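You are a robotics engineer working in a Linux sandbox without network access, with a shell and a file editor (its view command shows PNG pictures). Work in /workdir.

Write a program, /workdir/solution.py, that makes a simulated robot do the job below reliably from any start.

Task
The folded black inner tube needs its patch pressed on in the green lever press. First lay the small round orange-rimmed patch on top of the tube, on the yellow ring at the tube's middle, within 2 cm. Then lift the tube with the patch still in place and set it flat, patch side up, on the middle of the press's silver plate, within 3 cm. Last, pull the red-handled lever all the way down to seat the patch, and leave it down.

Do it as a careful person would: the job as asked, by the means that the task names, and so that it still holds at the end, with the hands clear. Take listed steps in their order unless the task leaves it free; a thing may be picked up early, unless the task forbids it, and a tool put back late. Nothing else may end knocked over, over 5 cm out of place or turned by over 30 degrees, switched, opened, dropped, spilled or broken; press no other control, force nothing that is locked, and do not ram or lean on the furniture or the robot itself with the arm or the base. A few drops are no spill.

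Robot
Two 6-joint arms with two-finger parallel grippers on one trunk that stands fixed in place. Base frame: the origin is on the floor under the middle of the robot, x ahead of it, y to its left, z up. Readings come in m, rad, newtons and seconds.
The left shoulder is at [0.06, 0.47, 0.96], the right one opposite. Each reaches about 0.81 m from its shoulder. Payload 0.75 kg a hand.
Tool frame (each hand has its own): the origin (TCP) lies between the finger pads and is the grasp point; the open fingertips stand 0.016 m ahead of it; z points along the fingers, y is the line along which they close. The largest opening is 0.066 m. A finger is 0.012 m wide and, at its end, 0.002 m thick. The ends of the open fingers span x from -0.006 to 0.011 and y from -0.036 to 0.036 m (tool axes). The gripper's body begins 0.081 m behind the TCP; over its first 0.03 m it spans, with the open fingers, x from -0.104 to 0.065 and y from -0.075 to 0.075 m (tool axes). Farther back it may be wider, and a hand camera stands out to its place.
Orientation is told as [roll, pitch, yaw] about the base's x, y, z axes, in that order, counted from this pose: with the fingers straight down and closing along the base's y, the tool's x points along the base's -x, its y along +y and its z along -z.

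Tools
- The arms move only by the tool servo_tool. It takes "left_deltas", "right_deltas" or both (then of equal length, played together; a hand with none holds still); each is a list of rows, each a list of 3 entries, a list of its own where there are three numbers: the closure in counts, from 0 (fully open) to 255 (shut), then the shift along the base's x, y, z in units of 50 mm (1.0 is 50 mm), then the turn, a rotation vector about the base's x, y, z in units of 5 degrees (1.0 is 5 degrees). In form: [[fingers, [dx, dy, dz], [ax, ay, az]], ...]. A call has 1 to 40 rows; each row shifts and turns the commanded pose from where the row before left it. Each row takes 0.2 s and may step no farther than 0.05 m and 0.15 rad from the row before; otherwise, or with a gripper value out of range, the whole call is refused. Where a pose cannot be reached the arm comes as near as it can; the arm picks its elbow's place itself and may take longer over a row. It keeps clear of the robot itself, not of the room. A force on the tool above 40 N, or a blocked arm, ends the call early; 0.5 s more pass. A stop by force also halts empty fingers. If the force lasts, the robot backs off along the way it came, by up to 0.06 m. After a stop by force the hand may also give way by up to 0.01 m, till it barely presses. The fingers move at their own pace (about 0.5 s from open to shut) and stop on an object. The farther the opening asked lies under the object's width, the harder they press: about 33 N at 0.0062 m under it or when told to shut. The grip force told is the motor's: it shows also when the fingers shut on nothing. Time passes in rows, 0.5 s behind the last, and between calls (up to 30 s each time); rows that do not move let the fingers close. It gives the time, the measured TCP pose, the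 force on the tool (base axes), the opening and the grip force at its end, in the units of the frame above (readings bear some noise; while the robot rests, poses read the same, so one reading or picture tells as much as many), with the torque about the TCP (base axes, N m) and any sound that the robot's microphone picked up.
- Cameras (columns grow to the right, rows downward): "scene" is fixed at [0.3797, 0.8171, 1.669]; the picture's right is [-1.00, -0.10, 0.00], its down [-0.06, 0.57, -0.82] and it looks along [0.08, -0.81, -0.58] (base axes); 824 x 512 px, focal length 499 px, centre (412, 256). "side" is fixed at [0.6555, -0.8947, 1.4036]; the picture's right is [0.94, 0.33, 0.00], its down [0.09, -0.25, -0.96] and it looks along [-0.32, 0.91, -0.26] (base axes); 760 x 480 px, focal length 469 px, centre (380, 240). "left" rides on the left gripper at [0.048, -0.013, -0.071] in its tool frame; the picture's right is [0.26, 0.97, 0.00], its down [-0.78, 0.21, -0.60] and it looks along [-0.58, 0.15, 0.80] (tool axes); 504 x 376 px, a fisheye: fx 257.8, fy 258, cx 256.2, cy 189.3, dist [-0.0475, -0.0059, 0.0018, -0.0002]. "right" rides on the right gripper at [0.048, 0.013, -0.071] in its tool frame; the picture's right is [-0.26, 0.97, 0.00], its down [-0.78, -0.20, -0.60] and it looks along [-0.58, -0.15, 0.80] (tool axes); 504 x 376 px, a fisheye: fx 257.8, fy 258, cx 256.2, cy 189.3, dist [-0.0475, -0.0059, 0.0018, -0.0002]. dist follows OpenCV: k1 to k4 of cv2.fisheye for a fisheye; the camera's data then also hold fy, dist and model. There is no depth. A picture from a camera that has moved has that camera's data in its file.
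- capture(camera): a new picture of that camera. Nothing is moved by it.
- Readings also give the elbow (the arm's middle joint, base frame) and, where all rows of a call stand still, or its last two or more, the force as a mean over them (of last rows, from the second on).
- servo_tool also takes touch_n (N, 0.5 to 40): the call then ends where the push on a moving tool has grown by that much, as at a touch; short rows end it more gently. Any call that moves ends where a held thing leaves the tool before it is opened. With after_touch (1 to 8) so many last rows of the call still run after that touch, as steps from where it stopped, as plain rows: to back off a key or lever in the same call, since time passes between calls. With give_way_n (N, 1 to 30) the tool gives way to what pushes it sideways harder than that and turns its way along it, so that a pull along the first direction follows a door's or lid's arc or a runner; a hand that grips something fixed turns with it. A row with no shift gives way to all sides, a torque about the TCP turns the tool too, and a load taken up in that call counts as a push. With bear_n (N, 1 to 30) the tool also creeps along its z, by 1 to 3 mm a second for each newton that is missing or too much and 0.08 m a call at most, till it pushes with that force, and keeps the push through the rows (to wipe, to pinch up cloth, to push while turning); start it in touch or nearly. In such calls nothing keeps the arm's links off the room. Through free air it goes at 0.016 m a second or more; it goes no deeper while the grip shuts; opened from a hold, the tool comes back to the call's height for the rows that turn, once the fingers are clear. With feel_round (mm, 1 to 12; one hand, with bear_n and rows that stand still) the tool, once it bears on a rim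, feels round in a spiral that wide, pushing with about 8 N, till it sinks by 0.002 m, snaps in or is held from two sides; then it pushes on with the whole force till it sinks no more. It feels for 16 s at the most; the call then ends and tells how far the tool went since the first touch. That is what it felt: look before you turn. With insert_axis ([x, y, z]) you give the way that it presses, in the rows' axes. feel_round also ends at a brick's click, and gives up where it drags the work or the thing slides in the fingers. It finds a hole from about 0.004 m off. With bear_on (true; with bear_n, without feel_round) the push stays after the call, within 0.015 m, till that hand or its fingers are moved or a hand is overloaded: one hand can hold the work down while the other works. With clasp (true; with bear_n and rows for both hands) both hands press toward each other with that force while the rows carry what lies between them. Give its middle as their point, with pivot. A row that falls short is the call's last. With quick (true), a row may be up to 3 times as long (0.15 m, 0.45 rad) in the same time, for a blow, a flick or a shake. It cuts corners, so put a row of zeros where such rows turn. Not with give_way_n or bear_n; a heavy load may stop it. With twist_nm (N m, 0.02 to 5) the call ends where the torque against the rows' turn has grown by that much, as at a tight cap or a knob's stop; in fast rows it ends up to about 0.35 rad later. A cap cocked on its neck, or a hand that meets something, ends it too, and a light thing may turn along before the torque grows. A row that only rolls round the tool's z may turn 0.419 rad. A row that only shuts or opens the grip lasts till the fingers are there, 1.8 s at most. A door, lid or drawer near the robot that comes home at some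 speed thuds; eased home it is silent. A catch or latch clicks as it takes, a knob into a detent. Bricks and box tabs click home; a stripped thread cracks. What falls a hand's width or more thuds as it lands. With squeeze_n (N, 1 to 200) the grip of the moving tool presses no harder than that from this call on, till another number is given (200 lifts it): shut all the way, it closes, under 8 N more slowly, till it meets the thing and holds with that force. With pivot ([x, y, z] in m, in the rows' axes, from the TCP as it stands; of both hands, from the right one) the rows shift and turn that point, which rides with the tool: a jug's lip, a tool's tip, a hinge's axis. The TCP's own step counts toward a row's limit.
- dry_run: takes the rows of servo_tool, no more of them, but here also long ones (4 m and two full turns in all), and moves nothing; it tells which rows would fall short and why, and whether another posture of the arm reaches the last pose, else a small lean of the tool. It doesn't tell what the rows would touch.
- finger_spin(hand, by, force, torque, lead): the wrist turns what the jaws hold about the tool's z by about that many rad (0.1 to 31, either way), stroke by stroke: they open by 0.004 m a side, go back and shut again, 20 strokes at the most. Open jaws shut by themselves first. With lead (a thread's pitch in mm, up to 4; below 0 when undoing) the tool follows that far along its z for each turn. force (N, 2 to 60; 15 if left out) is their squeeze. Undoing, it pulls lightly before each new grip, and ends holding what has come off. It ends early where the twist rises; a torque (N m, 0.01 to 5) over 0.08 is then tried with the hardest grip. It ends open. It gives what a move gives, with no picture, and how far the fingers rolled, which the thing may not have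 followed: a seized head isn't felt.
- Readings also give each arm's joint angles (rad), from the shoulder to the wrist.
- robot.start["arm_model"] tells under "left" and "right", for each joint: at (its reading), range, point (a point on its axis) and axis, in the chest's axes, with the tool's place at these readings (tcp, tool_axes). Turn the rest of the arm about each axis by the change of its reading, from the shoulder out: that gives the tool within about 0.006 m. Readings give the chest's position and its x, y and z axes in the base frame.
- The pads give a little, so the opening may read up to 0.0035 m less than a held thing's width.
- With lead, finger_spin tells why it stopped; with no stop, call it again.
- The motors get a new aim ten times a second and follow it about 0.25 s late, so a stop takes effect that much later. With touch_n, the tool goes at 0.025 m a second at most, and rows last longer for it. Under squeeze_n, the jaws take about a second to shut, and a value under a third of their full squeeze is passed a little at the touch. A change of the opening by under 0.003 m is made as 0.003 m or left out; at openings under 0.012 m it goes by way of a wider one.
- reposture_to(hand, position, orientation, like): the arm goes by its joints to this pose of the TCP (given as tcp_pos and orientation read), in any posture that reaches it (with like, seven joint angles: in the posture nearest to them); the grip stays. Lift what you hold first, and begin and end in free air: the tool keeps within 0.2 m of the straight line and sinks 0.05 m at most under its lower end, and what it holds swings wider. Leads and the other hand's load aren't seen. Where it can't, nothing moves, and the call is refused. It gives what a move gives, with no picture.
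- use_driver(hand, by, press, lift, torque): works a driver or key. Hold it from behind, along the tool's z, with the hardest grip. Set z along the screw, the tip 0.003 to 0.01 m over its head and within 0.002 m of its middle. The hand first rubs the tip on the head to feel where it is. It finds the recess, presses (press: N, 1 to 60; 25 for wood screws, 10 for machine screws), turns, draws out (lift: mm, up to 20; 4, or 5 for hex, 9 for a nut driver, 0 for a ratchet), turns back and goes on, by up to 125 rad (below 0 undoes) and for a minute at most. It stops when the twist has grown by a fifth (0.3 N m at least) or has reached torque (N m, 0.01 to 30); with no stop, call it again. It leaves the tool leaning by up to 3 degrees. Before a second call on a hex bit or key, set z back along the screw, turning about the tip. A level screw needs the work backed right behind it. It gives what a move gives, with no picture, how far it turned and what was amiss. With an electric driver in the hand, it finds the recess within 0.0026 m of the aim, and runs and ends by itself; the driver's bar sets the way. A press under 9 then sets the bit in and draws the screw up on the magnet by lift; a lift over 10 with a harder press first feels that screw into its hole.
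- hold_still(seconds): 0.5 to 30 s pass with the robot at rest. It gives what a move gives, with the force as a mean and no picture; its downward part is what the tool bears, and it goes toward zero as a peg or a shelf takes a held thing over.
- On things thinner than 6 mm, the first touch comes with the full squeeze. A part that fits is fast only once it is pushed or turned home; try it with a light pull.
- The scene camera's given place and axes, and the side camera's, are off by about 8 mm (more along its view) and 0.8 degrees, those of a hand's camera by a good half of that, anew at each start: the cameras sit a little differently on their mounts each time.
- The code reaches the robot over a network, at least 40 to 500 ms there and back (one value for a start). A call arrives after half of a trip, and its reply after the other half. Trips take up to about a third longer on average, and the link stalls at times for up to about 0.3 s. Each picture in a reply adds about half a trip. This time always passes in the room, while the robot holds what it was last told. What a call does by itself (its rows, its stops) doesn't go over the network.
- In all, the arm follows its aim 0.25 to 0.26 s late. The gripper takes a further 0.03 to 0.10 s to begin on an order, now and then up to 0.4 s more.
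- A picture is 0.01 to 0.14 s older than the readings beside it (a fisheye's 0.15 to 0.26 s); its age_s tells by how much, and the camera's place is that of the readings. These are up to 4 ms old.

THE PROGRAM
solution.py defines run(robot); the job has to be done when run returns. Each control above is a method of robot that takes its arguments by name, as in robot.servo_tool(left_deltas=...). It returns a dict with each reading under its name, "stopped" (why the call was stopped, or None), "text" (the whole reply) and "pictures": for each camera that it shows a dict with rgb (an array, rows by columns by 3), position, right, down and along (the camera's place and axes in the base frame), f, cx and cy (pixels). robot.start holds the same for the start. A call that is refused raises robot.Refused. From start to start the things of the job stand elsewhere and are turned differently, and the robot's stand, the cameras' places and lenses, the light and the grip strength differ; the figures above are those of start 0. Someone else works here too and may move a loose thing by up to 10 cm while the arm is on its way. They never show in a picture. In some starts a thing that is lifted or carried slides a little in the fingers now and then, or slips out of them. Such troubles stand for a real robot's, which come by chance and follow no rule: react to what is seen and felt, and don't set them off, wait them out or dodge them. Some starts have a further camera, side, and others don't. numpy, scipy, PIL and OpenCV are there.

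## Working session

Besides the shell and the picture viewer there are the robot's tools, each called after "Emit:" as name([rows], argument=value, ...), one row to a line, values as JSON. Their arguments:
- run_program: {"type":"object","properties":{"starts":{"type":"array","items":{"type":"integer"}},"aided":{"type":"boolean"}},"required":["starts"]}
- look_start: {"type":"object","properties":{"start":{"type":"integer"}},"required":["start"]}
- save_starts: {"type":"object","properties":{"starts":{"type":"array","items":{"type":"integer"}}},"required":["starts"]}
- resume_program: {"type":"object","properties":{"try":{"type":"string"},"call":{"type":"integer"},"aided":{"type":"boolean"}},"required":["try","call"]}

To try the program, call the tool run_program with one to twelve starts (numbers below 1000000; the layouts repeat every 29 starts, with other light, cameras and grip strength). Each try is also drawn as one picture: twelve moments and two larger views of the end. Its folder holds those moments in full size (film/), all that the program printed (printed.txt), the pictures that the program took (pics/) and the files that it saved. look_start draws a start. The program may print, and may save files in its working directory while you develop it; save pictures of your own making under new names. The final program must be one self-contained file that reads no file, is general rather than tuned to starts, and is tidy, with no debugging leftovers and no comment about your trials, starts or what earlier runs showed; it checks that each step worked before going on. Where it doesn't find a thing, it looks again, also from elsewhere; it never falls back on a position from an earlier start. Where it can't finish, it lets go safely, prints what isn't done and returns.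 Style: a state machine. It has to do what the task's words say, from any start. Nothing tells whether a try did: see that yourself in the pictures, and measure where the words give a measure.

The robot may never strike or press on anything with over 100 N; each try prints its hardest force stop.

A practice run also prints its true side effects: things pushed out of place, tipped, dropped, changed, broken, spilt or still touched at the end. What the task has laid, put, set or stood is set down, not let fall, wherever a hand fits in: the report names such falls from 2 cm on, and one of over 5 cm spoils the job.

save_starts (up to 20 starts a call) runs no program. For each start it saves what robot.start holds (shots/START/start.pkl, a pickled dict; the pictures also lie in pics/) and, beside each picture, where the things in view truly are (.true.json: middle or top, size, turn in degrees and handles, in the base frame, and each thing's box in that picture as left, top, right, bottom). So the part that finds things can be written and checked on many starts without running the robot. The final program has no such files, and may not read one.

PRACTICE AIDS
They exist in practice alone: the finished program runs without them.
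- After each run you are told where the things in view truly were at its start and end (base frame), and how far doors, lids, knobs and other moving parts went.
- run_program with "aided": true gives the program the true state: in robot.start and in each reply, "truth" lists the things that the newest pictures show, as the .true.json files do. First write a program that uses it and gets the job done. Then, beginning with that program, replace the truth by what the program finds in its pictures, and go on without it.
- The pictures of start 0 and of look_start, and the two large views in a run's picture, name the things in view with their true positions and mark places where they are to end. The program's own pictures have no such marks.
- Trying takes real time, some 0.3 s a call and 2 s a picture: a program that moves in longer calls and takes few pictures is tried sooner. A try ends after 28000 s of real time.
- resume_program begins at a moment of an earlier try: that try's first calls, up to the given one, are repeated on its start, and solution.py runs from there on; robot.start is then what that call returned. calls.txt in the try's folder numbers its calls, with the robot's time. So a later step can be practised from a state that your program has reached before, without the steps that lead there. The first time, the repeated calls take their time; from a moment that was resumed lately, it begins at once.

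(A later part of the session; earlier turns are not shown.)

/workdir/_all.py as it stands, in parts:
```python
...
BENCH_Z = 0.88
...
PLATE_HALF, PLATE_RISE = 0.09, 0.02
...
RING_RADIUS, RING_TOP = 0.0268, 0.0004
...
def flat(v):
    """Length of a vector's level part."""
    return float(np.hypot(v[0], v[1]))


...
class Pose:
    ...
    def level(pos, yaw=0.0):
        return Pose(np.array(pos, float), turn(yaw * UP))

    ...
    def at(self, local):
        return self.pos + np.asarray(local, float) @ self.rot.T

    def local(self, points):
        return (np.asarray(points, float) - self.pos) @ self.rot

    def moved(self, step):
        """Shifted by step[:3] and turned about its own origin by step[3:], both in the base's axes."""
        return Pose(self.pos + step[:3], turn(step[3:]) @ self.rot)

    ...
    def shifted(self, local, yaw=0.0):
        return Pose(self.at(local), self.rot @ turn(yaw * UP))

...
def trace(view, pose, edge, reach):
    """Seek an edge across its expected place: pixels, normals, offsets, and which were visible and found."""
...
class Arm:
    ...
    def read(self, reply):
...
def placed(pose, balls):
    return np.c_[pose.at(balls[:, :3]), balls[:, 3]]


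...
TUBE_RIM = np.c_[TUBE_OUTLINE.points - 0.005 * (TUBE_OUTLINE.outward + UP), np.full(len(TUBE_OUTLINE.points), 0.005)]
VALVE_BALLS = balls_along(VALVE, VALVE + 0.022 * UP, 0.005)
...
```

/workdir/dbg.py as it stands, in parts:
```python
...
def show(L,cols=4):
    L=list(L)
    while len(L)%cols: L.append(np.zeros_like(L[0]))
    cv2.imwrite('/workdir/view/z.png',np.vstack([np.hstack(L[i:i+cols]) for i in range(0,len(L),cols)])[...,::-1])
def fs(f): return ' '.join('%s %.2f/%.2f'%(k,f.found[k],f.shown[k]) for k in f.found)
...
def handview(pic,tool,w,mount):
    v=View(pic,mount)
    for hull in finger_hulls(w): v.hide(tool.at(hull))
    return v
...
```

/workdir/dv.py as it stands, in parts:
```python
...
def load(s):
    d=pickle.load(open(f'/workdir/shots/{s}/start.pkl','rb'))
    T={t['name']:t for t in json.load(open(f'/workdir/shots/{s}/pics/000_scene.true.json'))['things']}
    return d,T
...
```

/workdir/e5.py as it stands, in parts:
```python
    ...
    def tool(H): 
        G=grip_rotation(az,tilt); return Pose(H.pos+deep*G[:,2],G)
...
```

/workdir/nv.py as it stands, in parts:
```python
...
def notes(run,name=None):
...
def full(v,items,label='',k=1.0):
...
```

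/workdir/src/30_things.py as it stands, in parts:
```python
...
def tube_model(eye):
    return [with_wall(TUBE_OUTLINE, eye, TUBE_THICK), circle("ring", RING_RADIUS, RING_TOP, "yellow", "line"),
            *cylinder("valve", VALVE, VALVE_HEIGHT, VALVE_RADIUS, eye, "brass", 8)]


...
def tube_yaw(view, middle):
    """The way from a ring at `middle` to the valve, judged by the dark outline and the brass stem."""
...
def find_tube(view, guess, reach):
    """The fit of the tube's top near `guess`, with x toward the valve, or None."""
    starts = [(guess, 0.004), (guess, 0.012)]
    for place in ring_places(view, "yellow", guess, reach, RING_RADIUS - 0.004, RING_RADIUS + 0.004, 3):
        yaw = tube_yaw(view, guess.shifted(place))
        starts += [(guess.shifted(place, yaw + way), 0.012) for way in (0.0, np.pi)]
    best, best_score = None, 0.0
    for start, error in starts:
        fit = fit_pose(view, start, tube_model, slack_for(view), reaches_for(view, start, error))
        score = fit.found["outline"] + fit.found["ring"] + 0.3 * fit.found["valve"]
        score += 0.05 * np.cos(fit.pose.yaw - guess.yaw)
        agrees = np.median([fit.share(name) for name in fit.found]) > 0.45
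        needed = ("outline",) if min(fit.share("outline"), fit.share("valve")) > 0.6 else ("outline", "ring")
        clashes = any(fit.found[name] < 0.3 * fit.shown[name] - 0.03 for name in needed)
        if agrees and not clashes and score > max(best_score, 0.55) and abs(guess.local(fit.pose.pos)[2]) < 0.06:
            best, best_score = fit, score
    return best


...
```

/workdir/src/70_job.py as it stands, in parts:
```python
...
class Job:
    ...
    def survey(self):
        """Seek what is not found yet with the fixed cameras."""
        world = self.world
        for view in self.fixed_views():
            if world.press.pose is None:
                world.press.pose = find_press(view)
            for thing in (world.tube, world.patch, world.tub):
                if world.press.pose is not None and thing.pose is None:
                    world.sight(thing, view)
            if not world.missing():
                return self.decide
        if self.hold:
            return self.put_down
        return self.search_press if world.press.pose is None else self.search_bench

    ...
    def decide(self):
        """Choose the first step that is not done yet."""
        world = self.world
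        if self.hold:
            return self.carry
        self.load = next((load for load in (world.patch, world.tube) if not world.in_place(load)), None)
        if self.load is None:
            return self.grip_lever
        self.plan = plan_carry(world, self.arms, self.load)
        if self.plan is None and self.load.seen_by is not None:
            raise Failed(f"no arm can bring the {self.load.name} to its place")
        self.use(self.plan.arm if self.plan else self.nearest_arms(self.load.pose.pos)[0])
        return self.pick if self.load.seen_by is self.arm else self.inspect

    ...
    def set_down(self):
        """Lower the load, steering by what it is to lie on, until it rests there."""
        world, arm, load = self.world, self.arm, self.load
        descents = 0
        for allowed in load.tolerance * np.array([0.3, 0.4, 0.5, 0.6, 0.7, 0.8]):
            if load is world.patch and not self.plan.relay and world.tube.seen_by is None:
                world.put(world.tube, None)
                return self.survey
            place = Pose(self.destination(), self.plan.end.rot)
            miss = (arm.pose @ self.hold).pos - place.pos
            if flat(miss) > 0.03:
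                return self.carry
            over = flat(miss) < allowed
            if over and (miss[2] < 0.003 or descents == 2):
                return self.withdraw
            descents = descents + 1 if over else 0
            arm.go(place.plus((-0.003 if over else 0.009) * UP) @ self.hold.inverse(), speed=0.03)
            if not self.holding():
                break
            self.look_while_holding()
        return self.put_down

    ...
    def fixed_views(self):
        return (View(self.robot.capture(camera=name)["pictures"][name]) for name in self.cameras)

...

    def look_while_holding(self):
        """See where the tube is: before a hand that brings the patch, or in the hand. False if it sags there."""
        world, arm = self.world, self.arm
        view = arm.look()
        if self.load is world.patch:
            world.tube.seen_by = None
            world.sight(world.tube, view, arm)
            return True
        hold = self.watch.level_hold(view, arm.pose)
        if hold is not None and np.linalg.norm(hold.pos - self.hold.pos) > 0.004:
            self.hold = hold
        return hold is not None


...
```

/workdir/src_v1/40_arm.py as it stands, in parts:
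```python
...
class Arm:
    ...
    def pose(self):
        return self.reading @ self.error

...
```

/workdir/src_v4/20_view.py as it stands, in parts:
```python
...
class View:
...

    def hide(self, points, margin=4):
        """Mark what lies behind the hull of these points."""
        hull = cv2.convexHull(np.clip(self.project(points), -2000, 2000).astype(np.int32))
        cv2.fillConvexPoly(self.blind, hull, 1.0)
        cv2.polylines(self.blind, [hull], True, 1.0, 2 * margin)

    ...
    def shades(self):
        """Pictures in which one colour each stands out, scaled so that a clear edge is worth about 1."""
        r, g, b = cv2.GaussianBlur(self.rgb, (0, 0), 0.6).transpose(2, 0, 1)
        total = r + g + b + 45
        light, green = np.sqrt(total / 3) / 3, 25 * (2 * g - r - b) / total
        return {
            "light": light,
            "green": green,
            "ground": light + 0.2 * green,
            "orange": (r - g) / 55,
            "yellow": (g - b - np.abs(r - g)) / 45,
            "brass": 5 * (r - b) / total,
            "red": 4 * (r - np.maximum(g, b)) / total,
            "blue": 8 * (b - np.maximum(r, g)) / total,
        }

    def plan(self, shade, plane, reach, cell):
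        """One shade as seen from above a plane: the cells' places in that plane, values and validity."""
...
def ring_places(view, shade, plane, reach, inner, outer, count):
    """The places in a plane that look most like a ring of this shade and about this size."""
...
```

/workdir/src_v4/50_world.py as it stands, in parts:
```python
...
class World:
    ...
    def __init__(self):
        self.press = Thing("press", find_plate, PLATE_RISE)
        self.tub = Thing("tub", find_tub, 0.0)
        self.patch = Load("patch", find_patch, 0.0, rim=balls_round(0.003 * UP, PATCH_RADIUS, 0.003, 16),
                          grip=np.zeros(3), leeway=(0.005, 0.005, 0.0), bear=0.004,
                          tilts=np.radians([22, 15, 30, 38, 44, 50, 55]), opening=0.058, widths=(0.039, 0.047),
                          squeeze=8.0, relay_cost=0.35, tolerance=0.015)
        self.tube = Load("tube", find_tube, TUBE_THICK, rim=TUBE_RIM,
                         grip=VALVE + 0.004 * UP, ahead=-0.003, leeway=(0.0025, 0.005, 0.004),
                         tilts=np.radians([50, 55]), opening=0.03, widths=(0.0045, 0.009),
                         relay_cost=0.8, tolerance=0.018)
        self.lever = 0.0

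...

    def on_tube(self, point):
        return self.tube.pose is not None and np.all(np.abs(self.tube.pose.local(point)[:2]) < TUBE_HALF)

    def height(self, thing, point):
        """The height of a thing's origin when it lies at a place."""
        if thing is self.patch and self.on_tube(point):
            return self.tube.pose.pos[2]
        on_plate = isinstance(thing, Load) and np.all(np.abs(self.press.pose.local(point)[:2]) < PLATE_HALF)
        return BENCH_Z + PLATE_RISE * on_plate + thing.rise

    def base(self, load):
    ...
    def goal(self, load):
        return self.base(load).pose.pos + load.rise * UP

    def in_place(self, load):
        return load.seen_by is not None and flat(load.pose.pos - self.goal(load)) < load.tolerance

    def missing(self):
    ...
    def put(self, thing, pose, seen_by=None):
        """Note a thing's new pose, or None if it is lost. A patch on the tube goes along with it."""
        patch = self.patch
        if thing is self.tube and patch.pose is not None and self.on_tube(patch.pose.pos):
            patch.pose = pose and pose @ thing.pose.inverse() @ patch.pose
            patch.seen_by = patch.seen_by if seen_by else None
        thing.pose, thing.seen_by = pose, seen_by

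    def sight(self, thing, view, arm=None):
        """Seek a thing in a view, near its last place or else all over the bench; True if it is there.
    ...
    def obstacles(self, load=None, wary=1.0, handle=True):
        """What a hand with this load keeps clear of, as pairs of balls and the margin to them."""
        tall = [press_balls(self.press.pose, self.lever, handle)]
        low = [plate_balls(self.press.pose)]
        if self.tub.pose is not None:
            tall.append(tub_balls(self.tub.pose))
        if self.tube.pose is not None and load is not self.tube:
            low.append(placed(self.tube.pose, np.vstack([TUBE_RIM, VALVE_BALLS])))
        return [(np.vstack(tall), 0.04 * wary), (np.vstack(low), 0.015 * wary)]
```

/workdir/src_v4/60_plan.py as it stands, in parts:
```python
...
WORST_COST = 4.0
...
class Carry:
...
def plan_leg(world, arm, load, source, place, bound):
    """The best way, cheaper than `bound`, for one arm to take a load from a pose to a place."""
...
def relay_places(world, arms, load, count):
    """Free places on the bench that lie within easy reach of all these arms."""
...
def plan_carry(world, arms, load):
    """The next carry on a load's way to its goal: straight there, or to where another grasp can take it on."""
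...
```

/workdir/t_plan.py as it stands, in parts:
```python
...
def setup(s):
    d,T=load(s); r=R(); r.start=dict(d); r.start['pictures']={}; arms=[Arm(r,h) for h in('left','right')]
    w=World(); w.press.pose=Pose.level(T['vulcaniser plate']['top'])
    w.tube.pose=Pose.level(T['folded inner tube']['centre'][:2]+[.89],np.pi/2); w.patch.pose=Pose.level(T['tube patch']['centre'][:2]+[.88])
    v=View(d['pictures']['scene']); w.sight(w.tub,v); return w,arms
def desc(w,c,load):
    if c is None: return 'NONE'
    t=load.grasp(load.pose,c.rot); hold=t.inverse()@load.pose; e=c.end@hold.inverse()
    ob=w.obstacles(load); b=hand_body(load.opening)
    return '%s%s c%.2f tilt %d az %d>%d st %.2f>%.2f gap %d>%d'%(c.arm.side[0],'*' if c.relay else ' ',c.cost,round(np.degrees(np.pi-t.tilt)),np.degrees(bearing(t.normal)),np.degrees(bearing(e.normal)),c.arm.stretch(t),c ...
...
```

```bash
cd /workdir && python3 - <<'E'
def sub(f,a,b):
    s=open(f).read(); assert s.count(a)==1,(f,a,s.count(a)); open(f,'w').write(s.replace(a,b))
sub('src/20_view.py','''"yellow": (g - b - np.abs(r - g)) / 45,''','''"yellow": (g - b) / 45 - np.abs(r - g) / 37 + g / 200,       # glare bleaches it''')
E
cat > lk3.py <<'E'
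from nv import *
# usage: lk3.py cols scale name RUN:idx,...  refit now
cols=int(sys.argv[1]); k=float(sys.argv[2]); name=sys.argv[3]; ims=[]
M={'press':(plate_model,find_plate),'tube':(tube_model,find_tube),'patch':(patch_model,find_patch)}
for a in sys.argv[4:]:
    run,idx=a.split(':'); idx=[int(i) for i in idx.split(',')]
    for n in notes(run,name):
        if n['idx'] not in idx: continue
        v=n['view']; f=M[name][1](v,n['guess'],.14); items=[(f.pose,M[name][0],None)] if f else [(n['guess'],M[name][0],(255,255,0))]
        im=full(v,items,'%s %d %s'%(run[-2:],n['idx'],fs(f) if f else None),k); im=(255*(im/255.)**.75).astype(np.uint8)
        ims.append(cv2.resize(im,(int(504*k),int(376*k)),interpolation=cv2.INTER_AREA))
show(ims,cols)
E
python3 lk3.py 3 1.1 tube 014_start14:5,17,19 017_start40:31 017_start42:19,29 013_start2:6,19,27 017_start45:21 017_start39:20 013_start4:69; timeout 500 python3 t_scene.py $(seq 100 139) 2>&1 | tail -20
```

```text
scene miss {'press': [], 'tube': [100, 103, 132, 135], 'patch': [103]} time 0.54
   press median [17.3  0.   0.4] max [42.2  0.   1.6]
   tube median [14.8  3.2  0.4] max [34.7  9.   1.8]
   patch median [14.5  4.9  0. ] max [31.2 13.   0. ]
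side miss {'press': [101, 114, 118, 119], 'tube': [100, 103, 107, 110, 112, 114, 117, 125, 127, 128, 132], 'patch': [127, 135]} time 0.74
   press median [14.4  0.   0.4] max [42.1  0.   2.1]
   tube median [11.8  3.4  0.3] max [32.5 11.4  1.1]
   patch median [12.   5.8  0. ] max [32.8 13.4  0. ]
```

View /workdir/view/z.png

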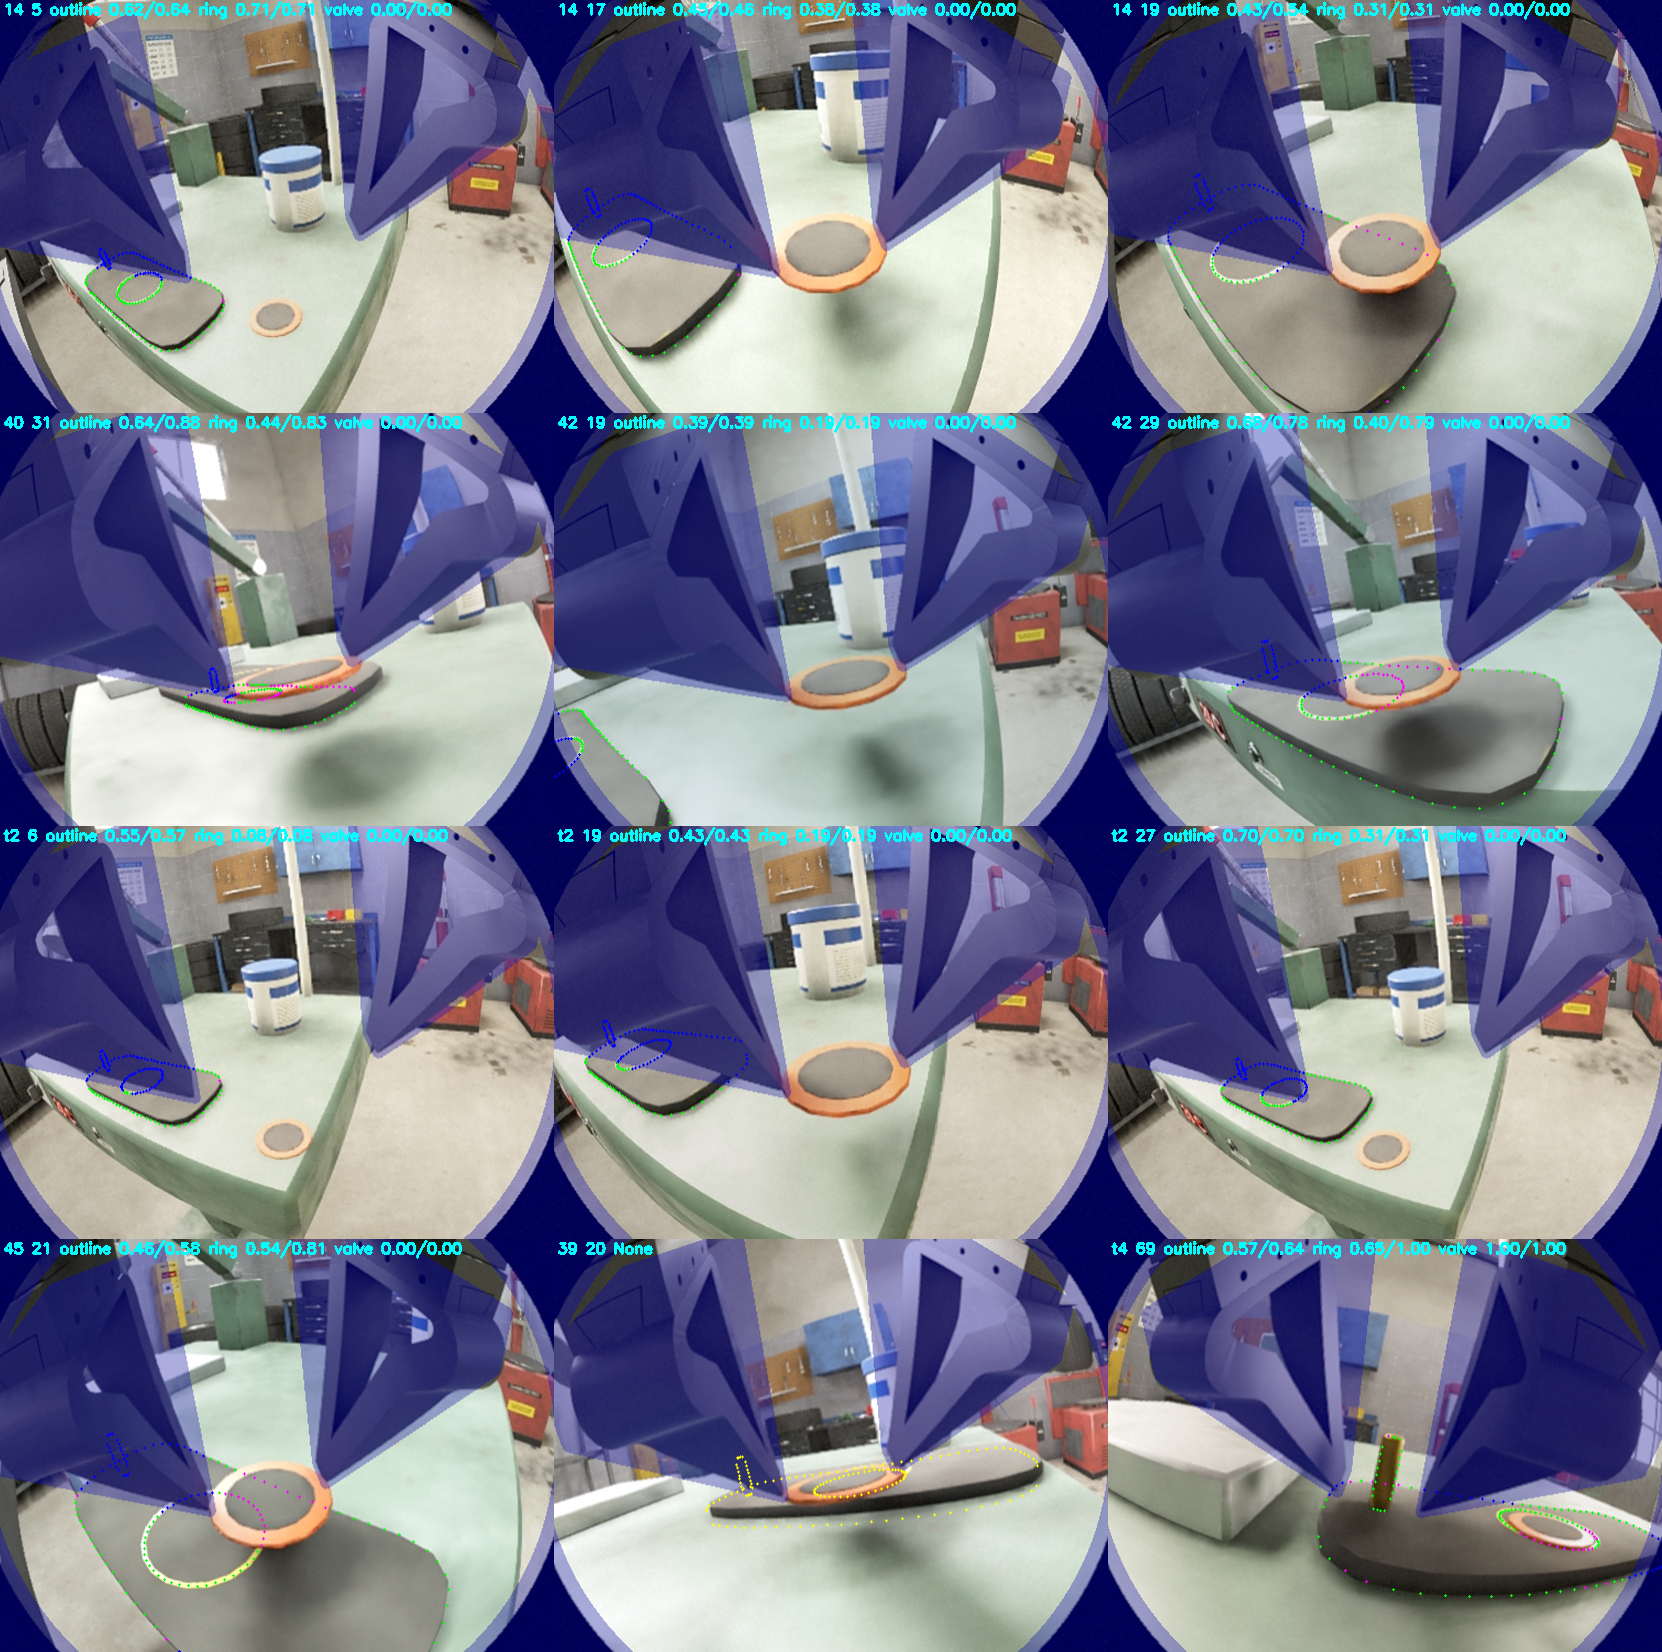

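```bash
cd /workdir && python3 - <<'E'
def sub(f,a,b):
    s=open(f).read(); assert s.count(a)==1,(f,a,s.count(a)); open(f,'w').write(s.replace(a,b))
sub('src/20_view.py','''            "yellow": (g - b) / 45 - np.abs(r - g) / 37 + g / 200,       # glare bleaches it
''','''            "yellow": yellow,
            "pale yellow": yellow + (g - np.abs(r - g)) / 200,       # also where glare bleaches it
''')
sub('src/20_view.py','''        light, green = np.sqrt(total / 3) / 3, 25 * (2 * g - r - b) / total
''','''        light, green, yellow = np.sqrt(total / 3) / 3, 25 * (2 * g - r - b) / total, (g - b - np.abs(r - g)) / 45
''')
sub('src/20_view.py','def hide(self, points, margin=4):','def hide(self, points, margin):')
sub('src/20_view.py','"""Mark what lies behind the hull of these points."""','"""Mark what lies behind the hull of these points, with a margin in pixels."""')
sub('src/30_things.py','RING_TOP, "yellow", "line")','RING_TOP, "pale yellow", "line")')
sub('src/30_things.py','''    for place in ring_places(view, "yellow", guess, reach, RING_RADIUS - 0.004, RING_RADIUS + 0.004, 3):
        yaw = tube_yaw(view, guess.shifted(place))
        starts += [(guess.shifted(place, yaw + way), 0.012) for way in (0.0, np.pi)]
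''','''    for shade, count in (("yellow", 3), ("pale yellow", 1)):
        for place in ring_places(view, shade, guess, reach, RING_RADIUS - 0.004, RING_RADIUS + 0.004, count):
            yaw = tube_yaw(view, guess.shifted(place))
            starts += [(guess.shifted(place, yaw + way), 0.012) for way in (0.0, np.pi)]
''')
sub('dbg.py','v.hide(tool.at(hull))','v.hide(tool.at(hull),4)')

f='src/70_job.py'
sub(f,'''            if load is world.patch and not self.plan.relay and world.tube.seen_by is None:
                world.put(world.tube, None)
                return self.survey
''','''            if load is world.patch and not self.plan.relay and world.tube.seen_by is None:
                self.check_tube()
''')
sub(f,'''        if self.load is world.patch:
            world.tube.seen_by = None
            world.sight(world.tube, view, arm)
''','''        if self.load is world.patch:
            view.hide((arm.pose @ self.hold).at(world.patch.rim[:, :3]), 12)
            world.tube.seen_by = None
            world.sight(world.tube, view, arm)
''')
sub(f,'''    def look_while_holding(self):''','''    def check_tube(self):
        """Ask the fixed cameras whether the tube has been moved. If not, the hand's last sight of it is the truer."""
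        world, last = self.world, self.world.tube.pose
        if any(world.sight(world.tube, view) for view in self.fixed_views()):
            if flat(world.tube.pose.pos - last.pos) < 0.04:
                world.put(world.tube, last)

    def look_while_holding(self):''')
sub(f,'''        if self.hold:
            return self.put_down
        return self.search_press''','''        return self.search_press''')
sub(f,'''        if self.hold:
            return self.carry
        self.load = next(''','''        self.load = next(''')
sub(f,'''        self.plan = plan_carry(world, self.arms, self.load)
        if self.plan is None and self.load.seen_by is not None:
''','''        self.plan = plan_carry(world, self.arms, self.load)
        if self.plan is None and self.load.seen_by and self.load is world.patch and world.on_plate(world.tube.pose.pos):
            self.load, self.plan = world.tube, plan_removal(world, self.arms)
        if self.plan is None and self.load.seen_by:
''')
f='src/50_world.py'
sub(f,'''    def on_tube(self, point):''','''    def on_plate(self, point):
        return np.all(np.abs(self.press.pose.local(point)[:2]) < PLATE_HALF)

    def on_tube(self, point):''')
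sub(f,'''        on_plate = isinstance(thing, Load) and np.all(np.abs(self.press.pose.local(point)[:2]) < PLATE_HALF)
        return BENCH_Z + PLATE_RISE * on_plate + thing.rise
''','''        return BENCH_Z + PLATE_RISE * (isinstance(thing, Load) and self.on_plate(point)) + thing.rise
''')
s=open('src/60_plan.py').read().rstrip('\n')
s+='''


def plan_removal(world, arms):
    """The carry that takes the tube out of the press, where no hand fits to lay the patch on it."""
    tube, best = world.tube, Carry(WORST_COST)
    for place, arm in product(relay_places(world, arms, tube, 5), arms):
        leg = plan_leg(world, arm, tube, tube.pose, place, best.cost)
        if leg.arm:
            best = replace(leg, relay=True)
    return best if best.arm else None


'''
open('src/60_plan.py','w').write(s)
E
timeout 500 python3 t_scene.py $(seq 100 139) 2>&1 | tail -20; cat t_plan2.py
```

```text
scene miss {'press': [], 'tube': [135], 'patch': [103]} time 0.7
   press median [17.3  0.   0.4] max [42.2  0.   1.6]
   tube median [14.6  3.4  0.4] max [34.7  9.   1.8]
   patch median [14.5  4.9  0. ] max [31.2 13.   0. ]
side miss {'press': [101, 114, 118, 119], 'tube': [], 'patch': [127, 135]} time 0.88
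   press median [14.4  0.   0.4] max [42.1  0.   2.1]
   tube median [11.6  3.   0.2] max [32.5 11.4  1.2]
   patch median [12.   5.8  0. ] max [32.8 13.4  0. ]
from t_plan import *
from multiprocessing import Pool
def one(a):
    s,k=a; rg=np.random.default_rng(s*100+k); w,arms=setup(s); which=w.tube if k%2 else w.patch
    w.tube.pose.pos[2]=.888
    for _ in range(200):
        d=rg.uniform(.05,.1)*heading(rg.uniform(0,7)); p=which.pose.plus(d)
        b=placed(p,which.rim); other=w.patch if which is w.tube else w.tube
        ob=[plate_balls(w.press.pose),placed(other.pose,other.rim),press_balls(w.press.pose)]+([tub_balls(w.tub.pose)] if w.tub.pose else [])
        if all(w.on_bench(q,.01) for q in b[:,:3]) and min(gap(b,o) for o in ob)>.012 and not (which is w.patch and w.on_tube(p.pos)) and w.height(which,p.pos)<.895 and not (which is w.tube and np.all(np.abs(p.local(w.patch.pose.pos)[:2])<TUBE_HALF)): break
    else: return s,k,None,''
    which.pose=p; out=[]; ok=True; p0=(w.tube.pose.pos[:2].round(3),w.patch.pose.pos[:2].round(3)); worst=0
    for load_ in (w.patch,w.tube):
        for j in range(3):
            c=plan_carry(w,arms,load_); out.append(desc(w,c,load_))
            if c is None: ok=False; break
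            worst=max(worst,c.cost); w.put(load_,c.end)
            if not c.relay: break
        if not ok: break
    return s,k,ok,'%s %s %s worst %.1f '%(which.name,*p0,worst)+' | '.join(out)
if __name__=='__main__':
    R=Pool(4).map(one,[(s,k) for s in range(29) for k in range(8)])
    for par,nm in((0,'patch'),(1,'tube')):
        X=[r for r in R if r[1]%2==par and r[2] is not None]; print(nm,sum(r[2] for r in X),len(X),'relays',sum('*' in r[3] for r in X))
    for r in R:
        if r[2] is False: print(r[0],r[3][:200])
    print()
    for r in R:
        if r[2] and (float(r[3].split('worst ')[1].split()[0])>1.8 or '*' in r[3].split('|')[-2] and r[3].count('|')>1 and 'tilt 5' in r[3].split('|')[-2] and r[1]%2): print(r[0],r[3][:260])
```

```bash
cd /workdir && cat > t_po.py <<'E'
import glob,pickle,numpy as np,sys
for d in sorted(glob.glob('runs/%s_start*'%sys.argv[1])):
    L=pickle.load(open(d+'/log.pkl','rb')); tr=open(d+'/trace.txt').read().split('\n')
    picks=[int(l.split()[0]) for l in tr if 'PICK tube' in l]; lev=[int(l.split()[0]) for l in tr if 'GRIP_LEVER' in l]
    T={}; out=[]
    for i,(n,k,r) in enumerate(L):
        for t in r.get('truth') or []: T[t['name']]=t
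        if i in picks[:1]+lev[:1]:
            a,b,c=(np.array(x[:2]) for x in (T['tube patch']['centre'],T['folded inner tube']['centre'],T['vulcaniser plate']['top']))
            out.append('%.0f'%(np.linalg.norm(a-b)*1e3))
    print(d[5:],out,open(d+'/printed.txt').read().split('believed misses')[-1].split()[:2],end=' | ')
E
python3 t_po.py '01[3-6]'
```

```text
013_start1 ['11', '10'] ['10.7', '4.9'] | 013_start2 ['6', '6'] ['6.0', '4.2'] | 013_start3 ['7', '7'] ['6.9', '4.5'] | 013_start4 ['8', '8'] ['7.9', '4.0'] | 013_start5 ['6', '6'] ['5.3', '3.3'] | 013_start6 ['3', '3'] ['3.0', '1.7'] | 013_start7 ['5', '4'] ['3.5', '5.3'] | 013_start8 ['7', '7'] ['7.1', '1.3'] | 014_start10 ['1', '2'] ['1.4', '3.6'] | 014_start11 ['3', '3'] ['2.6', '4.0'] | 014_start12 ['3', '3'] ['2.8', '9.3'] | 014_start13 ['4', '3'] ['3.0', '8.0'] | 014_start14 ['5', '6'] ['3.9', '5.2'] | 014_start15 ['5', '5'] ['5.3', '0.9'] | 014_start16 ['10', '9'] ['9.6', '9.6'] | 014_start17 ['9', '9'] ['8.2', '1.6'] | 014_start18 ['4', '4'] ['4.1', '11.5'] | 014_start9 ['8', '9'] ['7.0', '6.9'] | 015_start19 ['1', '1'] ['1.4', '4.3'] | 015_start20 ['7', '6'] ['6.0', '3.7'] | 015_start21 ['0', '1'] ['0.7', '3.3'] | 015_start22 ['7', '6'] ['7.3', '9.2'] | 015_start23 ['3', '4'] ['2.7', '8.0'] | 015_start24 ['2', '3'] ['1.8', '3.2'] | 015_start25 ['4', '5'] ['4.4', '2.7'] | 015_start26 ['5', '5'] ['4.2', '4.5'] | 015_start27 ['5', '6'] ['5.3', '6.4'] | 015_start28 ['4', '3'] ['3.1', '4.5'] | 016_start30 ['4', '4'] ['3.9', '2.0'] | 016_start31 ['4', '8'] ['9.1', '8.3'] | 016_start32 ['0', '6'] ['6.9', '3.2'] | 016_start33 ['2', '2'] ['1.7', '3.4'] | 016_start34 ['8', '7'] ['8.2', '8.3'] | 016_start35 ['3', '2'] ['2.8', '5.9'] | 016_start36 ['5', '5'] ['5.6', '6.2'] | 016_start37 ['5', '5'] ['4.5', '2.0']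 | 
```

```bash
cd /workdir && python3 - <<'E'
def sub(f,a,b):
    s=open(f).read(); assert s.count(a)==1,(f,a,s.count(a)); open(f,'w').write(s.replace(a,b))
f='src/50_world.py'
sub(f,'''        return load.seen_by is not None and flat(load.pose.pos - self.goal(load)) < load.tolerance
''','''        """Whether a hand has seen a load at its goal. The patch may have shifted a little on its way to the press."""
        shift = 0.004 * (load is self.patch and self.on_plate(self.tube.pose.pos))
        return load.seen_by is not None and flat(load.pose.pos - self.goal(load)) < load.tolerance + shift
''')
sub(f,'tolerance=0.015','tolerance=0.013')
sub(f,'''            low.append(placed(self.tube.pose, np.vstack([TUBE_RIM, VALVE_BALLS])))
''','''            low.append(placed(self.tube.pose, np.vstack([TUBE_RIM, VALVE_BALLS])))
        if self.patch.pose is not None and load is self.tube and not self.on_tube(self.patch.pose.pos):
            low.append(placed(self.patch.pose, self.patch.rim))
''')
E
cat t_plan.py; cat > t_plan3.py <<'E'
from t_plan import *
from multiprocessing import Pool
def one(a):
    s,k=a; rg=np.random.default_rng(s*100+k); w,arms=setup(s); w.tube.pose.pos[2]=.888
    w.put(w.patch,Pose.level(w.goal(w.patch)))
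    for j in range(3):
        c=plan_carry(w,arms,w.tube); w.put(w.tube,c.end)
        if not c.relay: break
    if k==0: w.put(w.patch,w.tube.pose.shifted([rg.choice([-1,1])*rg.uniform(.02,.05),rg.uniform(-.02,.02),0]))
    else: w.put(w.patch,Pose.level(w.press.pose.at([rg.uniform(-.1,.02),rg.uniform(-.25,-.125),-.02])))
    out=[]
    for j in range(8):
        w.patch.seen_by=w.tube.seen_by=arms[0]
        load_=next((l for l in (w.patch,w.tube) if not w.in_place(l)),None)
        if load_ is None: return s,k,True,out
        c=plan_carry(w,arms,load_)
        if c is None and load_ is w.patch and w.on_plate(w.tube.pose.pos): load_,c=w.tube,plan_removal(w,arms)
        out.append(load_.name[0]+':'+desc(w,c,load_))
        if c is None: break
        w.put(load_,c.end)
    return s,k,False,out
if __name__=='__main__':
    R=Pool(2).map(one,[(s,k) for s in range(29) for k in range(2)])
    for r in R: print(r[:3],' | '.join(r[3])[:260])
E
OMP_NUM_THREADS=1 timeout 570 python3 t_plan3.py
```

```text
from lib import *
from dv import load
import sys,time,pickle
class R: pass
def setup(s):
    d,T=load(s); r=R(); r.start=dict(d); r.start['pictures']={}; arms=[Arm(r,h) for h in('left','right')]
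    w=World(); w.press.pose=Pose.level(T['vulcaniser plate']['top'])
    w.tube.pose=Pose.level(T['folded inner tube']['centre'][:2]+[.89],np.pi/2); w.patch.pose=Pose.level(T['tube patch']['centre'][:2]+[.88])
    v=View(d['pictures']['scene']); w.sight(w.tub,v); return w,arms
def desc(w,c,load):
    if c is None: return 'NONE'
    t=load.grasp(load.pose,c.rot); hold=t.inverse()@load.pose; e=c.end@hold.inverse()
    ob=w.obstacles(load); b=hand_body(load.opening)
    return '%s%s c%.2f tilt %d az %d>%d st %.2f>%.2f gap %d>%d'%(c.arm.side[0],'*' if c.relay else ' ',c.cost,round(np.degrees(np.pi-t.tilt)),np.degrees(bearing(t.normal)),np.degrees(bearing(e.normal)),c.arm.stretch(t),c.arm.stretch(e),*(1e3*min(gap(placed(q,b),ob[0][0]),gap(placed(stand_off(q,HOVER),b),ob[0][0])) for q in (t,e)))
if __name__=='__main__':
  for s in [int(a) for a in sys.argv[1:]] or range(29):
    w,arms=setup(s); t0=time.time(); out=[]
    for load_ in (w.patch,w.tube):
        for k in range(3):
            c=plan_carry(w,arms,load_); out.append(desc(w,c,load_))
            if c is None: break
            if load_ is w.tube:
                t=load_.grasp(load_.pose,c.rot); hold=t.inverse()@load_.pose; e=c.end@hold.inverse(); b=laden_body(load_,hold); ob=w.obstacles(load_)
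                st=t.plus(.037*UP); path=[q@hold.inverse() for q in c.path]; out[-1]+=' OFF %d'%(90+np.degrees(bearing(t.normal)))
                out[-1]+=' n%d gap %d'%(len(path),1e3*min(gap(placed(q,b),ob[0][0]) for q in between([st,*path],.01,.1)))
            w.put(load_,c.end)
            if not c.relay: break
    print(s,'%.1fs'%(time.time()-t0),'tub',w.tub.pose and np.round(w.press.pose.local(w.tub.pose.pos)[:2],2),' | '.join(out),flush=True)
(0, 0, True) t:l* c0.39 tilt 50 az 38>-15 st 0.74>0.70 gap 20>108 | p:l  c0.01 tilt 30 az -42>-45 st 0.87>0.89 gap 67>93 | t:l  c0.46 tilt 50 az -25>22 st 0.68>0.67 gap 102>23
(0, 1, True) t:l* c0.39 tilt 50 az 38>-17 st 0.74>0.74 gap 20>125 | p:l  c0.34 tilt 30 az -50>-47 st 0.86>0.92 gap 15>115 | t:l  c0.46 tilt 50 az -27>22 st 0.72>0.67 gap 118>23
(1, 0, True) t:l* c0.41 tilt 50 az 39>-15 st 0.74>0.71 gap 18>104 | p:l  c0.01 tilt 30 az -42>-45 st 0.85>0.89 gap 68>93 | t:l  c0.45 tilt 50 az -25>37 st 0.69>0.74 gap 98>23
(1, 1, True) t:l* c0.41 tilt 50 az 39>-16 st 0.74>0.73 gap 18>112 | p:l  c0.15 tilt 44 az -38>-46 st 0.91>0.82 gap 51>109 | t:l  c0.45 tilt 50 az -26>37 st 0.71>0.74 gap 106>23
(2, 0, True) t:l* c0.39 tilt 50 az 30>-13 st 0.73>0.77 gap 22>161 | p:r  c0.08 tilt 44 az 41>44 st 0.90>0.91 gap 112>132 | t:l  c0.46 tilt 50 az -9>43 st 0.78>0.78 gap 164>21
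(2, 1, True) t:l* c0.39 tilt 50 az 30>-13 st 0.73>0.77 gap 22>161 | p:l  c0.10 tilt 44 az -30>-43 st 0.92>0.87 gap 43>144 | t:l  c0.46 tilt 50 az -9>43 st 0.78>0.78 gap 164>21
(3, 0, True) t:l* c0.47 tilt 50 az 23>3 st 0.58>0.65 gap 24>124 | p:l  c0.00 tilt 22 az -56>-56 st 0.83>0.77 gap 51>45 | t:l  c0.51 tilt 50 az 2>24 st 0.65>0.58 gap 124>24
(3, 1, True) t:l* c0.47 tilt 50 az 23>-4 st 0.58>0.85 gap 24>208 | p:r  c0.00 tilt 22 az 53>51 st 0.82>0.67 gap 111>163 | t:l  c0.52 tilt 50 az -4>24 st 0.85>0.58 gap 208>24
(4, 0, True) t:l* c0.42 tilt 50 az 30>11 st 0.70>0.74 gap 22>129 | p:l  c0.00 tilt 22 az -50>-48 st 0.81>0.87 gap 69>50 | t:l  c0.48 tilt 50 az 11>30 st 0.74>0.70 gap 129>22
(4, 1, True) t:l* c0.41 tilt 50 az 30>-23 st 0.70>0.75 gap 22>121 | p:r  c0.04 tilt 38 az 30>47 st 0.90>0.75 gap 120>186 | t:l  c0.48 tilt 50 az -19>30 st 0.76>0.70 gap 123>20
(5, 0, True) t:l* c0.39 tilt 50 az 38>-15 st 0.74>0.71 gap 20>107 | p:l  c0.02 tilt 30 az -58>-45 st 0.83>0.89 gap 60>93 | t:l  c0.46 tilt 50 az -25>22 st 0.68>0.67 gap 101>23
(5, 1, True) t:l* c0.39 tilt 50 az 38>-15 st 0.74>0.71 gap 20>107 | p:l  c0.07 tilt 38 az -20>-45 st 0.93>0.84 gap 40>96 | t:l  c0.46 tilt 50 az -25>22 st 0.68>0.67 gap 101>23
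(6, 0, True) t:l* c0.38 tilt 50 az 38>-15 st 0.74>0.70 gap 21>110 | p:l  c0.01 tilt 30 az -47>-45 st 0.90>0.89 gap 113>93 | t:l  c0.47 tilt 50 az -25>22 st 0.68>0.67 gap 104>24
(6, 1, True) t:l* c0.40 tilt 50 az 38>-20 st 0.74>0.79 gap 21>156 | p:r  c0.17 tilt 44 az 41>29 st 0.94>0.79 gap 140>240 | t:l  c0.48 tilt 50 az -30>22 st 0.77>0.67 gap 136>24
(7, 0, True) t:l* c0.42 tilt 50 az 30>11 st 0.70>0.74 gap 22>131 | p:l  c0.00 tilt 22 az -50>-48 st 0.91>0.87 gap 67>50 | t:l  c0.48 tilt 50 az 11>30 st 0.74>0.70 gap 131>22
(7, 1, True) t:l* c0.41 tilt 50 az 30>-5 st 0.70>0.71 gap 22>117 | p:r  c0.51 tilt 50 az 47>35 st 0.95>0.77 gap 77>161 | t:l  c0.47 tilt 50 az -2>30 st 0.72>0.70 gap 118>21
(8, 0, True) t:l* c0.40 tilt 50 az 40>-14 st 0.81>0.80 gap 18>127 | p:r  c0.05 tilt 38 az 42>43 st 0.90>0.92 gap 153>158 | t:l  c0.45 tilt 50 az -24>24 st 0.78>0.74 gap 121>22
(8, 1, True) t:l* c0.44 tilt 50 az 40>-19 st 0.81>0.91 gap 18>178 | p:r  c0.72 tilt 44 az 61>22 st 0.95>0.80 gap 150>176 | t:l  c0.47 tilt 50 az -29>24 st 0.89>0.74 gap 156>22
(9, 0, True) t:l* c0.41 tilt 50 az 25>-13 st 0.75>0.77 gap 23>133 | p:l  c0.05 tilt 38 az -58>-43 st 0.88>0.91 gap 95>109 | t:l  c0.45 tilt 50 az -9>24 st 0.78>0.74 gap 135>21
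(9, 1, True) t:l* c0.41 tilt 50 az 25>-13 st 0.75>0.77 gap 23>133 | p:l  c0.47 tilt 38 az -46>-43 st 0.92>0.91 gap 12>109 | t:l  c0.45 tilt 50 az -9>24 st 0.78>0.74 gap 135>21
(10, 0, True) t:l* c0.39 tilt 50 az 38>-15 st 0.74>0.71 gap 20>107 | p:l  c0.04 tilt 38 az -47>-45 st 0.89>0.84 gap 118>96 | t:l  c0.46 tilt 50 az -25>22 st 0.68>0.67 gap 101>23
(10, 1, True) t:l* c0.41 tilt 50 az 38>-5 st 0.74>0.85 gap 20>190 | p:r  c0.09 tilt 44 az 43>57 st 0.91>0.77 gap 135>191 | t:l  c0.47 tilt 50 az -17>22 st 0.81>0.67 gap 182>24
(11, 0, True) t:l* c0.39 tilt 50 az 29>-15 st 0.65>0.69 gap 22>146 | p:l  c0.01 tilt 30 az -47>-45 st 0.91>0.88 gap 153>129 | t:l  c0.45 tilt 50 az -10>42 st 0.70>0.71 gap 149>21
(11, 1, True) t:l* c0.39 tilt 50 az 29>-16 st 0.65>0.71 gap 22>156 | p:l  c0.05 tilt 38 az -37>-46 st 0.92>0.85 gap 79>139 | t:l  c0.46 tilt 50 az -11>42 st 0.72>0.71 gap 159>21
(12, 0, True) t:l* c0.39 tilt 50 az 41>-15 st 0.64>0.62 gap 22>111 | p:l  c0.00 tilt 22 az -44>-45 st 0.82>0.85 gap 87>100 | t:l  c0.47 tilt 50 az -10>40 st 0.64>0.63 gap 115>19
(12, 1, True) t:l* c0.40 tilt 50 az 41>-7 st 0.64>0.75 gap 22>204 | p:l  c0.03 tilt 30 az -12>-37 st 0.85>0.91 gap 109>152 | t:l  c0.47 tilt 50 az -4>40 st 0.76>0.64 gap 206>21
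(13, 0, True) t:l* c0.38 tilt 50 az 43>-15 st 0.71>0.70 gap 20>139 | p:l  c0.01 tilt 30 az -60>-45 st 0.84>0.88 gap 111>129 | t:l  c0.46 tilt 50 az -25>27 st 0.68>0.64 gap 133>23
(13, 1, True) t:l* c0.38 tilt 50 az 43>-16 st 0.71>0.72 gap 20>149 | p:l  c0.61 tilt 30 az -35>-31 st 0.74>0.90 gap 71>154 | t:l  c0.47 tilt 50 az -26>27 st 0.70>0.64 gap 140>23
(14, 0, True) t:l* c0.44 tilt 50 az 37>18 st 0.65>0.73 gap 22>136 | p:l  c0.00 tilt 22 az -53>-56 st 0.84>0.77 gap 43>45 | t:l  c0.51 tilt 50 az 16>39 st 0.72>0.66 gap 136>22
(14, 1, True) t:l* c0.42 tilt 50 az 37>-32 st 0.65>0.68 gap 22>111 | p:r  c0.00 tilt 22 az 36>54 st 0.88>0.73 gap 69>131 | t:l  c0.51 tilt 50 az -27>39 st 0.70>0.65 gap 120>19
(15, 0, True) t:l* c0.42 tilt 50 az 30>11 st 0.70>0.74 gap 22>131 | p:l  c0.00 tilt 22 az -48>-48 st 0.90>0.87 gap 51>50 | t:l  c0.48 tilt 50 az 11>30 st 0.74>0.70 gap 131>22
(15, 1, True) t:l* c0.41 tilt 50 az 30>-19 st 0.70>0.80 gap 22>95 | p:l  c0.34 tilt 44 az -74>-49 st 0.75>0.91 gap 29>86 | t:l  c0.48 tilt 50 az -15>30 st 0.81>0.70 gap 97>20
(16, 0, True) t:l* c0.44 tilt 50 az 24>8 st 0.58>0.77 gap 22>80 | p:r  c0.00 tilt 22 az 46>51 st 0.91>0.91 gap 90>83 | t:l  c0.50 tilt 50 az 8>24 st 0.77>0.58 gap 80>22
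(16, 1, True) t:l* c0.43 tilt 50 az 24>-10 st 0.58>0.81 gap 22>118 | p:r  c0.03 tilt 22 az 74>45 st 0.89>0.80 gap 53>115 | t:l  c0.49 tilt 50 az -8>39 st 0.82>0.66 gap 122>22
(17, 0, True) t:l* c0.42 tilt 50 az 31>11 st 0.70>0.74 gap 21>128 | p:l  c0.01 tilt 30 az -48>-48 st 0.89>0.82 gap 58>56 | t:l  c0.49 tilt 50 az 11>45 st 0.74>0.78 gap 128>22
(17, 1, True) t:l* c0.43 tilt 50 az 31>4 st 0.70>0.91 gap 21>202 | p:r  c0.01 tilt 30 az 46>43 st 0.89>0.74 gap 117>152 | t:l  c0.50 tilt 50 az 4>30 st 0.91>0.70 gap 203>21
(18, 0, True) t:l* c0.39 tilt 50 az 44>-13 st 0.78>0.77 gap 22>160 | p:l  c0.04 tilt 38 az -56>-43 st 0.87>0.91 gap 108>142 | t:l  c0.46 tilt 50 az -9>43 st 0.78>0.78 gap 163>21
(18, 1, True) t:l* c0.40 tilt 50 az 44>-15 st 0.78>0.80 gap 22>181 | p:l  c0.17 tilt 44 az -36>-45 st 0.92>0.91 gap 90>155 | t:l  c0.47 tilt 50 az -10>43 st 0.81>0.78 gap 183>21
(19, 0, True) t:l* c0.40 tilt 50 az 43>-13 st 0.78>0.77 gap 23>161 | p:l  c0.04 tilt 38 az -56>-43 st 0.86>0.91 gap 108>142 | t:l  c0.46 tilt 50 az -9>43 st 0.78>0.78 gap 164>21
(19, 1, True) t:l* c0.40 tilt 50 az 43>-13 st 0.78>0.77 gap 23>161 | p:l  c0.05 tilt 38 az -32>-43 st 0.91>0.91 gap 51>142 | t:l  c0.46 tilt 50 az -9>43 st 0.78>0.78 gap 164>21
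(20, 0, True) t:l* c0.42 tilt 50 az 30>11 st 0.70>0.74 gap 22>130 | p:l  c0.01 tilt 30 az -46>-48 st 0.88>0.82 gap 42>56 | t:l  c0.48 tilt 50 az 11>30 st 0.74>0.70 gap 130>22
(20, 1, True) t:l* c0.43 tilt 50 az 30>-12 st 0.70>0.88 gap 22>199 | p:r  c0.02 tilt 30 az 45>41 st 0.88>0.71 gap 129>188 | t:l  c0.49 tilt 50 az -10>30 st 0.89>0.70 gap 200>21
(21, 0, True) t:l* c0.39 tilt 50 az 44>-13 st 0.78>0.77 gap 22>159 | p:l  c0.04 tilt 38 az -40>-43 st 0.85>0.91 gap 112>142 | t:l  c0.47 tilt 50 az -8>43 st 0.78>0.78 gap 162>20
(21, 1, True) t:l* c0.41 tilt 50 az 44>15 st 0.78>0.89 gap 22>223 | p:l  c0.20 tilt 38 az 8>-29 st 0.89>0.93 gap 127>173 | t:l  c0.48 tilt 50 az 16>43 st 0.89>0.78 gap 223>22
(22, 0, True) t:l* c0.40 tilt 50 az 29>-15 st 0.65>0.69 gap 23>149 | p:l  c0.03 tilt 30 az -45>-45 st 0.92>0.88 gap 109>129 | t:l  c0.45 tilt 50 az -11>42 st 0.70>0.71 gap 151>22
(22, 1, True) t:l* c0.40 tilt 50 az 29>-16 st 0.65>0.71 gap 23>158 | p:l  c0.04 tilt 38 az -37>-46 st 0.89>0.85 gap 76>131 | t:l  c0.45 tilt 50 az -12>42 st 0.72>0.71 gap 161>22
(23, 0, True) t:l* c0.44 tilt 50 az 25>-6 st 0.58>0.72 gap 19>59 | p:r  c0.00 tilt 22 az 47>50 st 0.85>0.89 gap 101>98 | t:l  c0.51 tilt 50 az -3>39 st 0.73>0.65 gap 61>20
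(23, 1, True) t:l* c0.42 tilt 50 az 25>-29 st 0.58>0.60 gap 19>79 | p:r  c0.03 tilt 30 az 39>58 st 0.92>0.76 gap 52>124 | t:l  c0.51 tilt 50 az -38>24 st 0.58>0.58 gap 71>24
(24, 0, True) t:l* c0.39 tilt 50 az 34>-12 st 0.63>0.65 gap 23>163 | p:l  c0.00 tilt 22 az -42>-42 st 0.84>0.89 gap 132>121 | t:l  c0.45 tilt 50 az -8>47 st 0.66>0.69 gap 166>22
(24, 1, True) t:l* c0.39 tilt 50 az 34>-15 st 0.63>0.68 gap 23>183 | p:l  c0.02 tilt 30 az -20>-30 st 0.89>0.88 gap 103>131 | t:l  c0.45 tilt 50 az -10>47 st 0.70>0.69 gap 186>22
(25, 0, True) t:l* c0.39 tilt 50 az 38>-15 st 0.74>0.71 gap 19>106 | p:l  c0.01 tilt 30 az -59>-45 st 0.84>0.89 gap 68>93 | t:l  c0.46 tilt 50 az -25>22 st 0.69>0.67 gap 100>22
(25, 1, True) t:l* c0.42 tilt 50 az 38>-6 st 0.74>0.87 gap 19>200 | p:r  c0.19 tilt 44 az 60>56 st 0.93>0.75 gap 87>126 | t:l  c0.47 tilt 50 az -18>22 st 0.83>0.67 gap 186>23
(26, 0, True) t:l* c0.42 tilt 50 az 30>11 st 0.70>0.74 gap 23>131 | p:l  c0.01 tilt 30 az -46>-48 st 0.89>0.82 gap 41>56 | t:l  c0.48 tilt 50 az 11>30 st 0.74>0.70 gap 131>23
(26, 1, True) t:l* c0.44 tilt 50 az 30>4 st 0.70>0.91 gap 23>206 | p:r  c0.01 tilt 30 az 49>43 st 0.89>0.74 gap 103>152 | t:l  c0.50 tilt 50 az 4>30 st 0.91>0.70 gap 206>23
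(27, 0, True) t:l* c0.42 tilt 50 az 31>11 st 0.70>0.74 gap 21>128 | p:l  c0.01 tilt 30 az -47>-48 st 0.87>0.82 gap 48>56 | t:l  c0.49 tilt 50 az 11>45 st 0.74>0.78 gap 128>22
(27, 1, True) t:l* c0.41 tilt 50 az 31>-5 st 0.70>0.71 gap 21>114 | p:r  c0.17 tilt 44 az 50>50 st 0.93>0.79 gap 66>148 | t:l  c0.48 tilt 50 az -2>30 st 0.72>0.70 gap 115>20
(28, 0, True) t:l* c0.40 tilt 50 az 25>-14 st 0.75>0.79 gap 23>141 | p:r  c0.05 tilt 38 az 40>43 st 0.87>0.92 gap 143>139 | t:l  c0.45 tilt 50 az -10>39 st 0.80>0.81 gap 143>23
(28, 1, True) t:l* c0.40 tilt 50 az 25>-14 st 0.75>0.79 gap 23>141 | p:l  c0.17 tilt 38 az -48>-44 st 0.91>0.93 gap 23>118 | t:l  c0.45 tilt 50 az -10>39 st 0.80>0.81 gap 143>23
```

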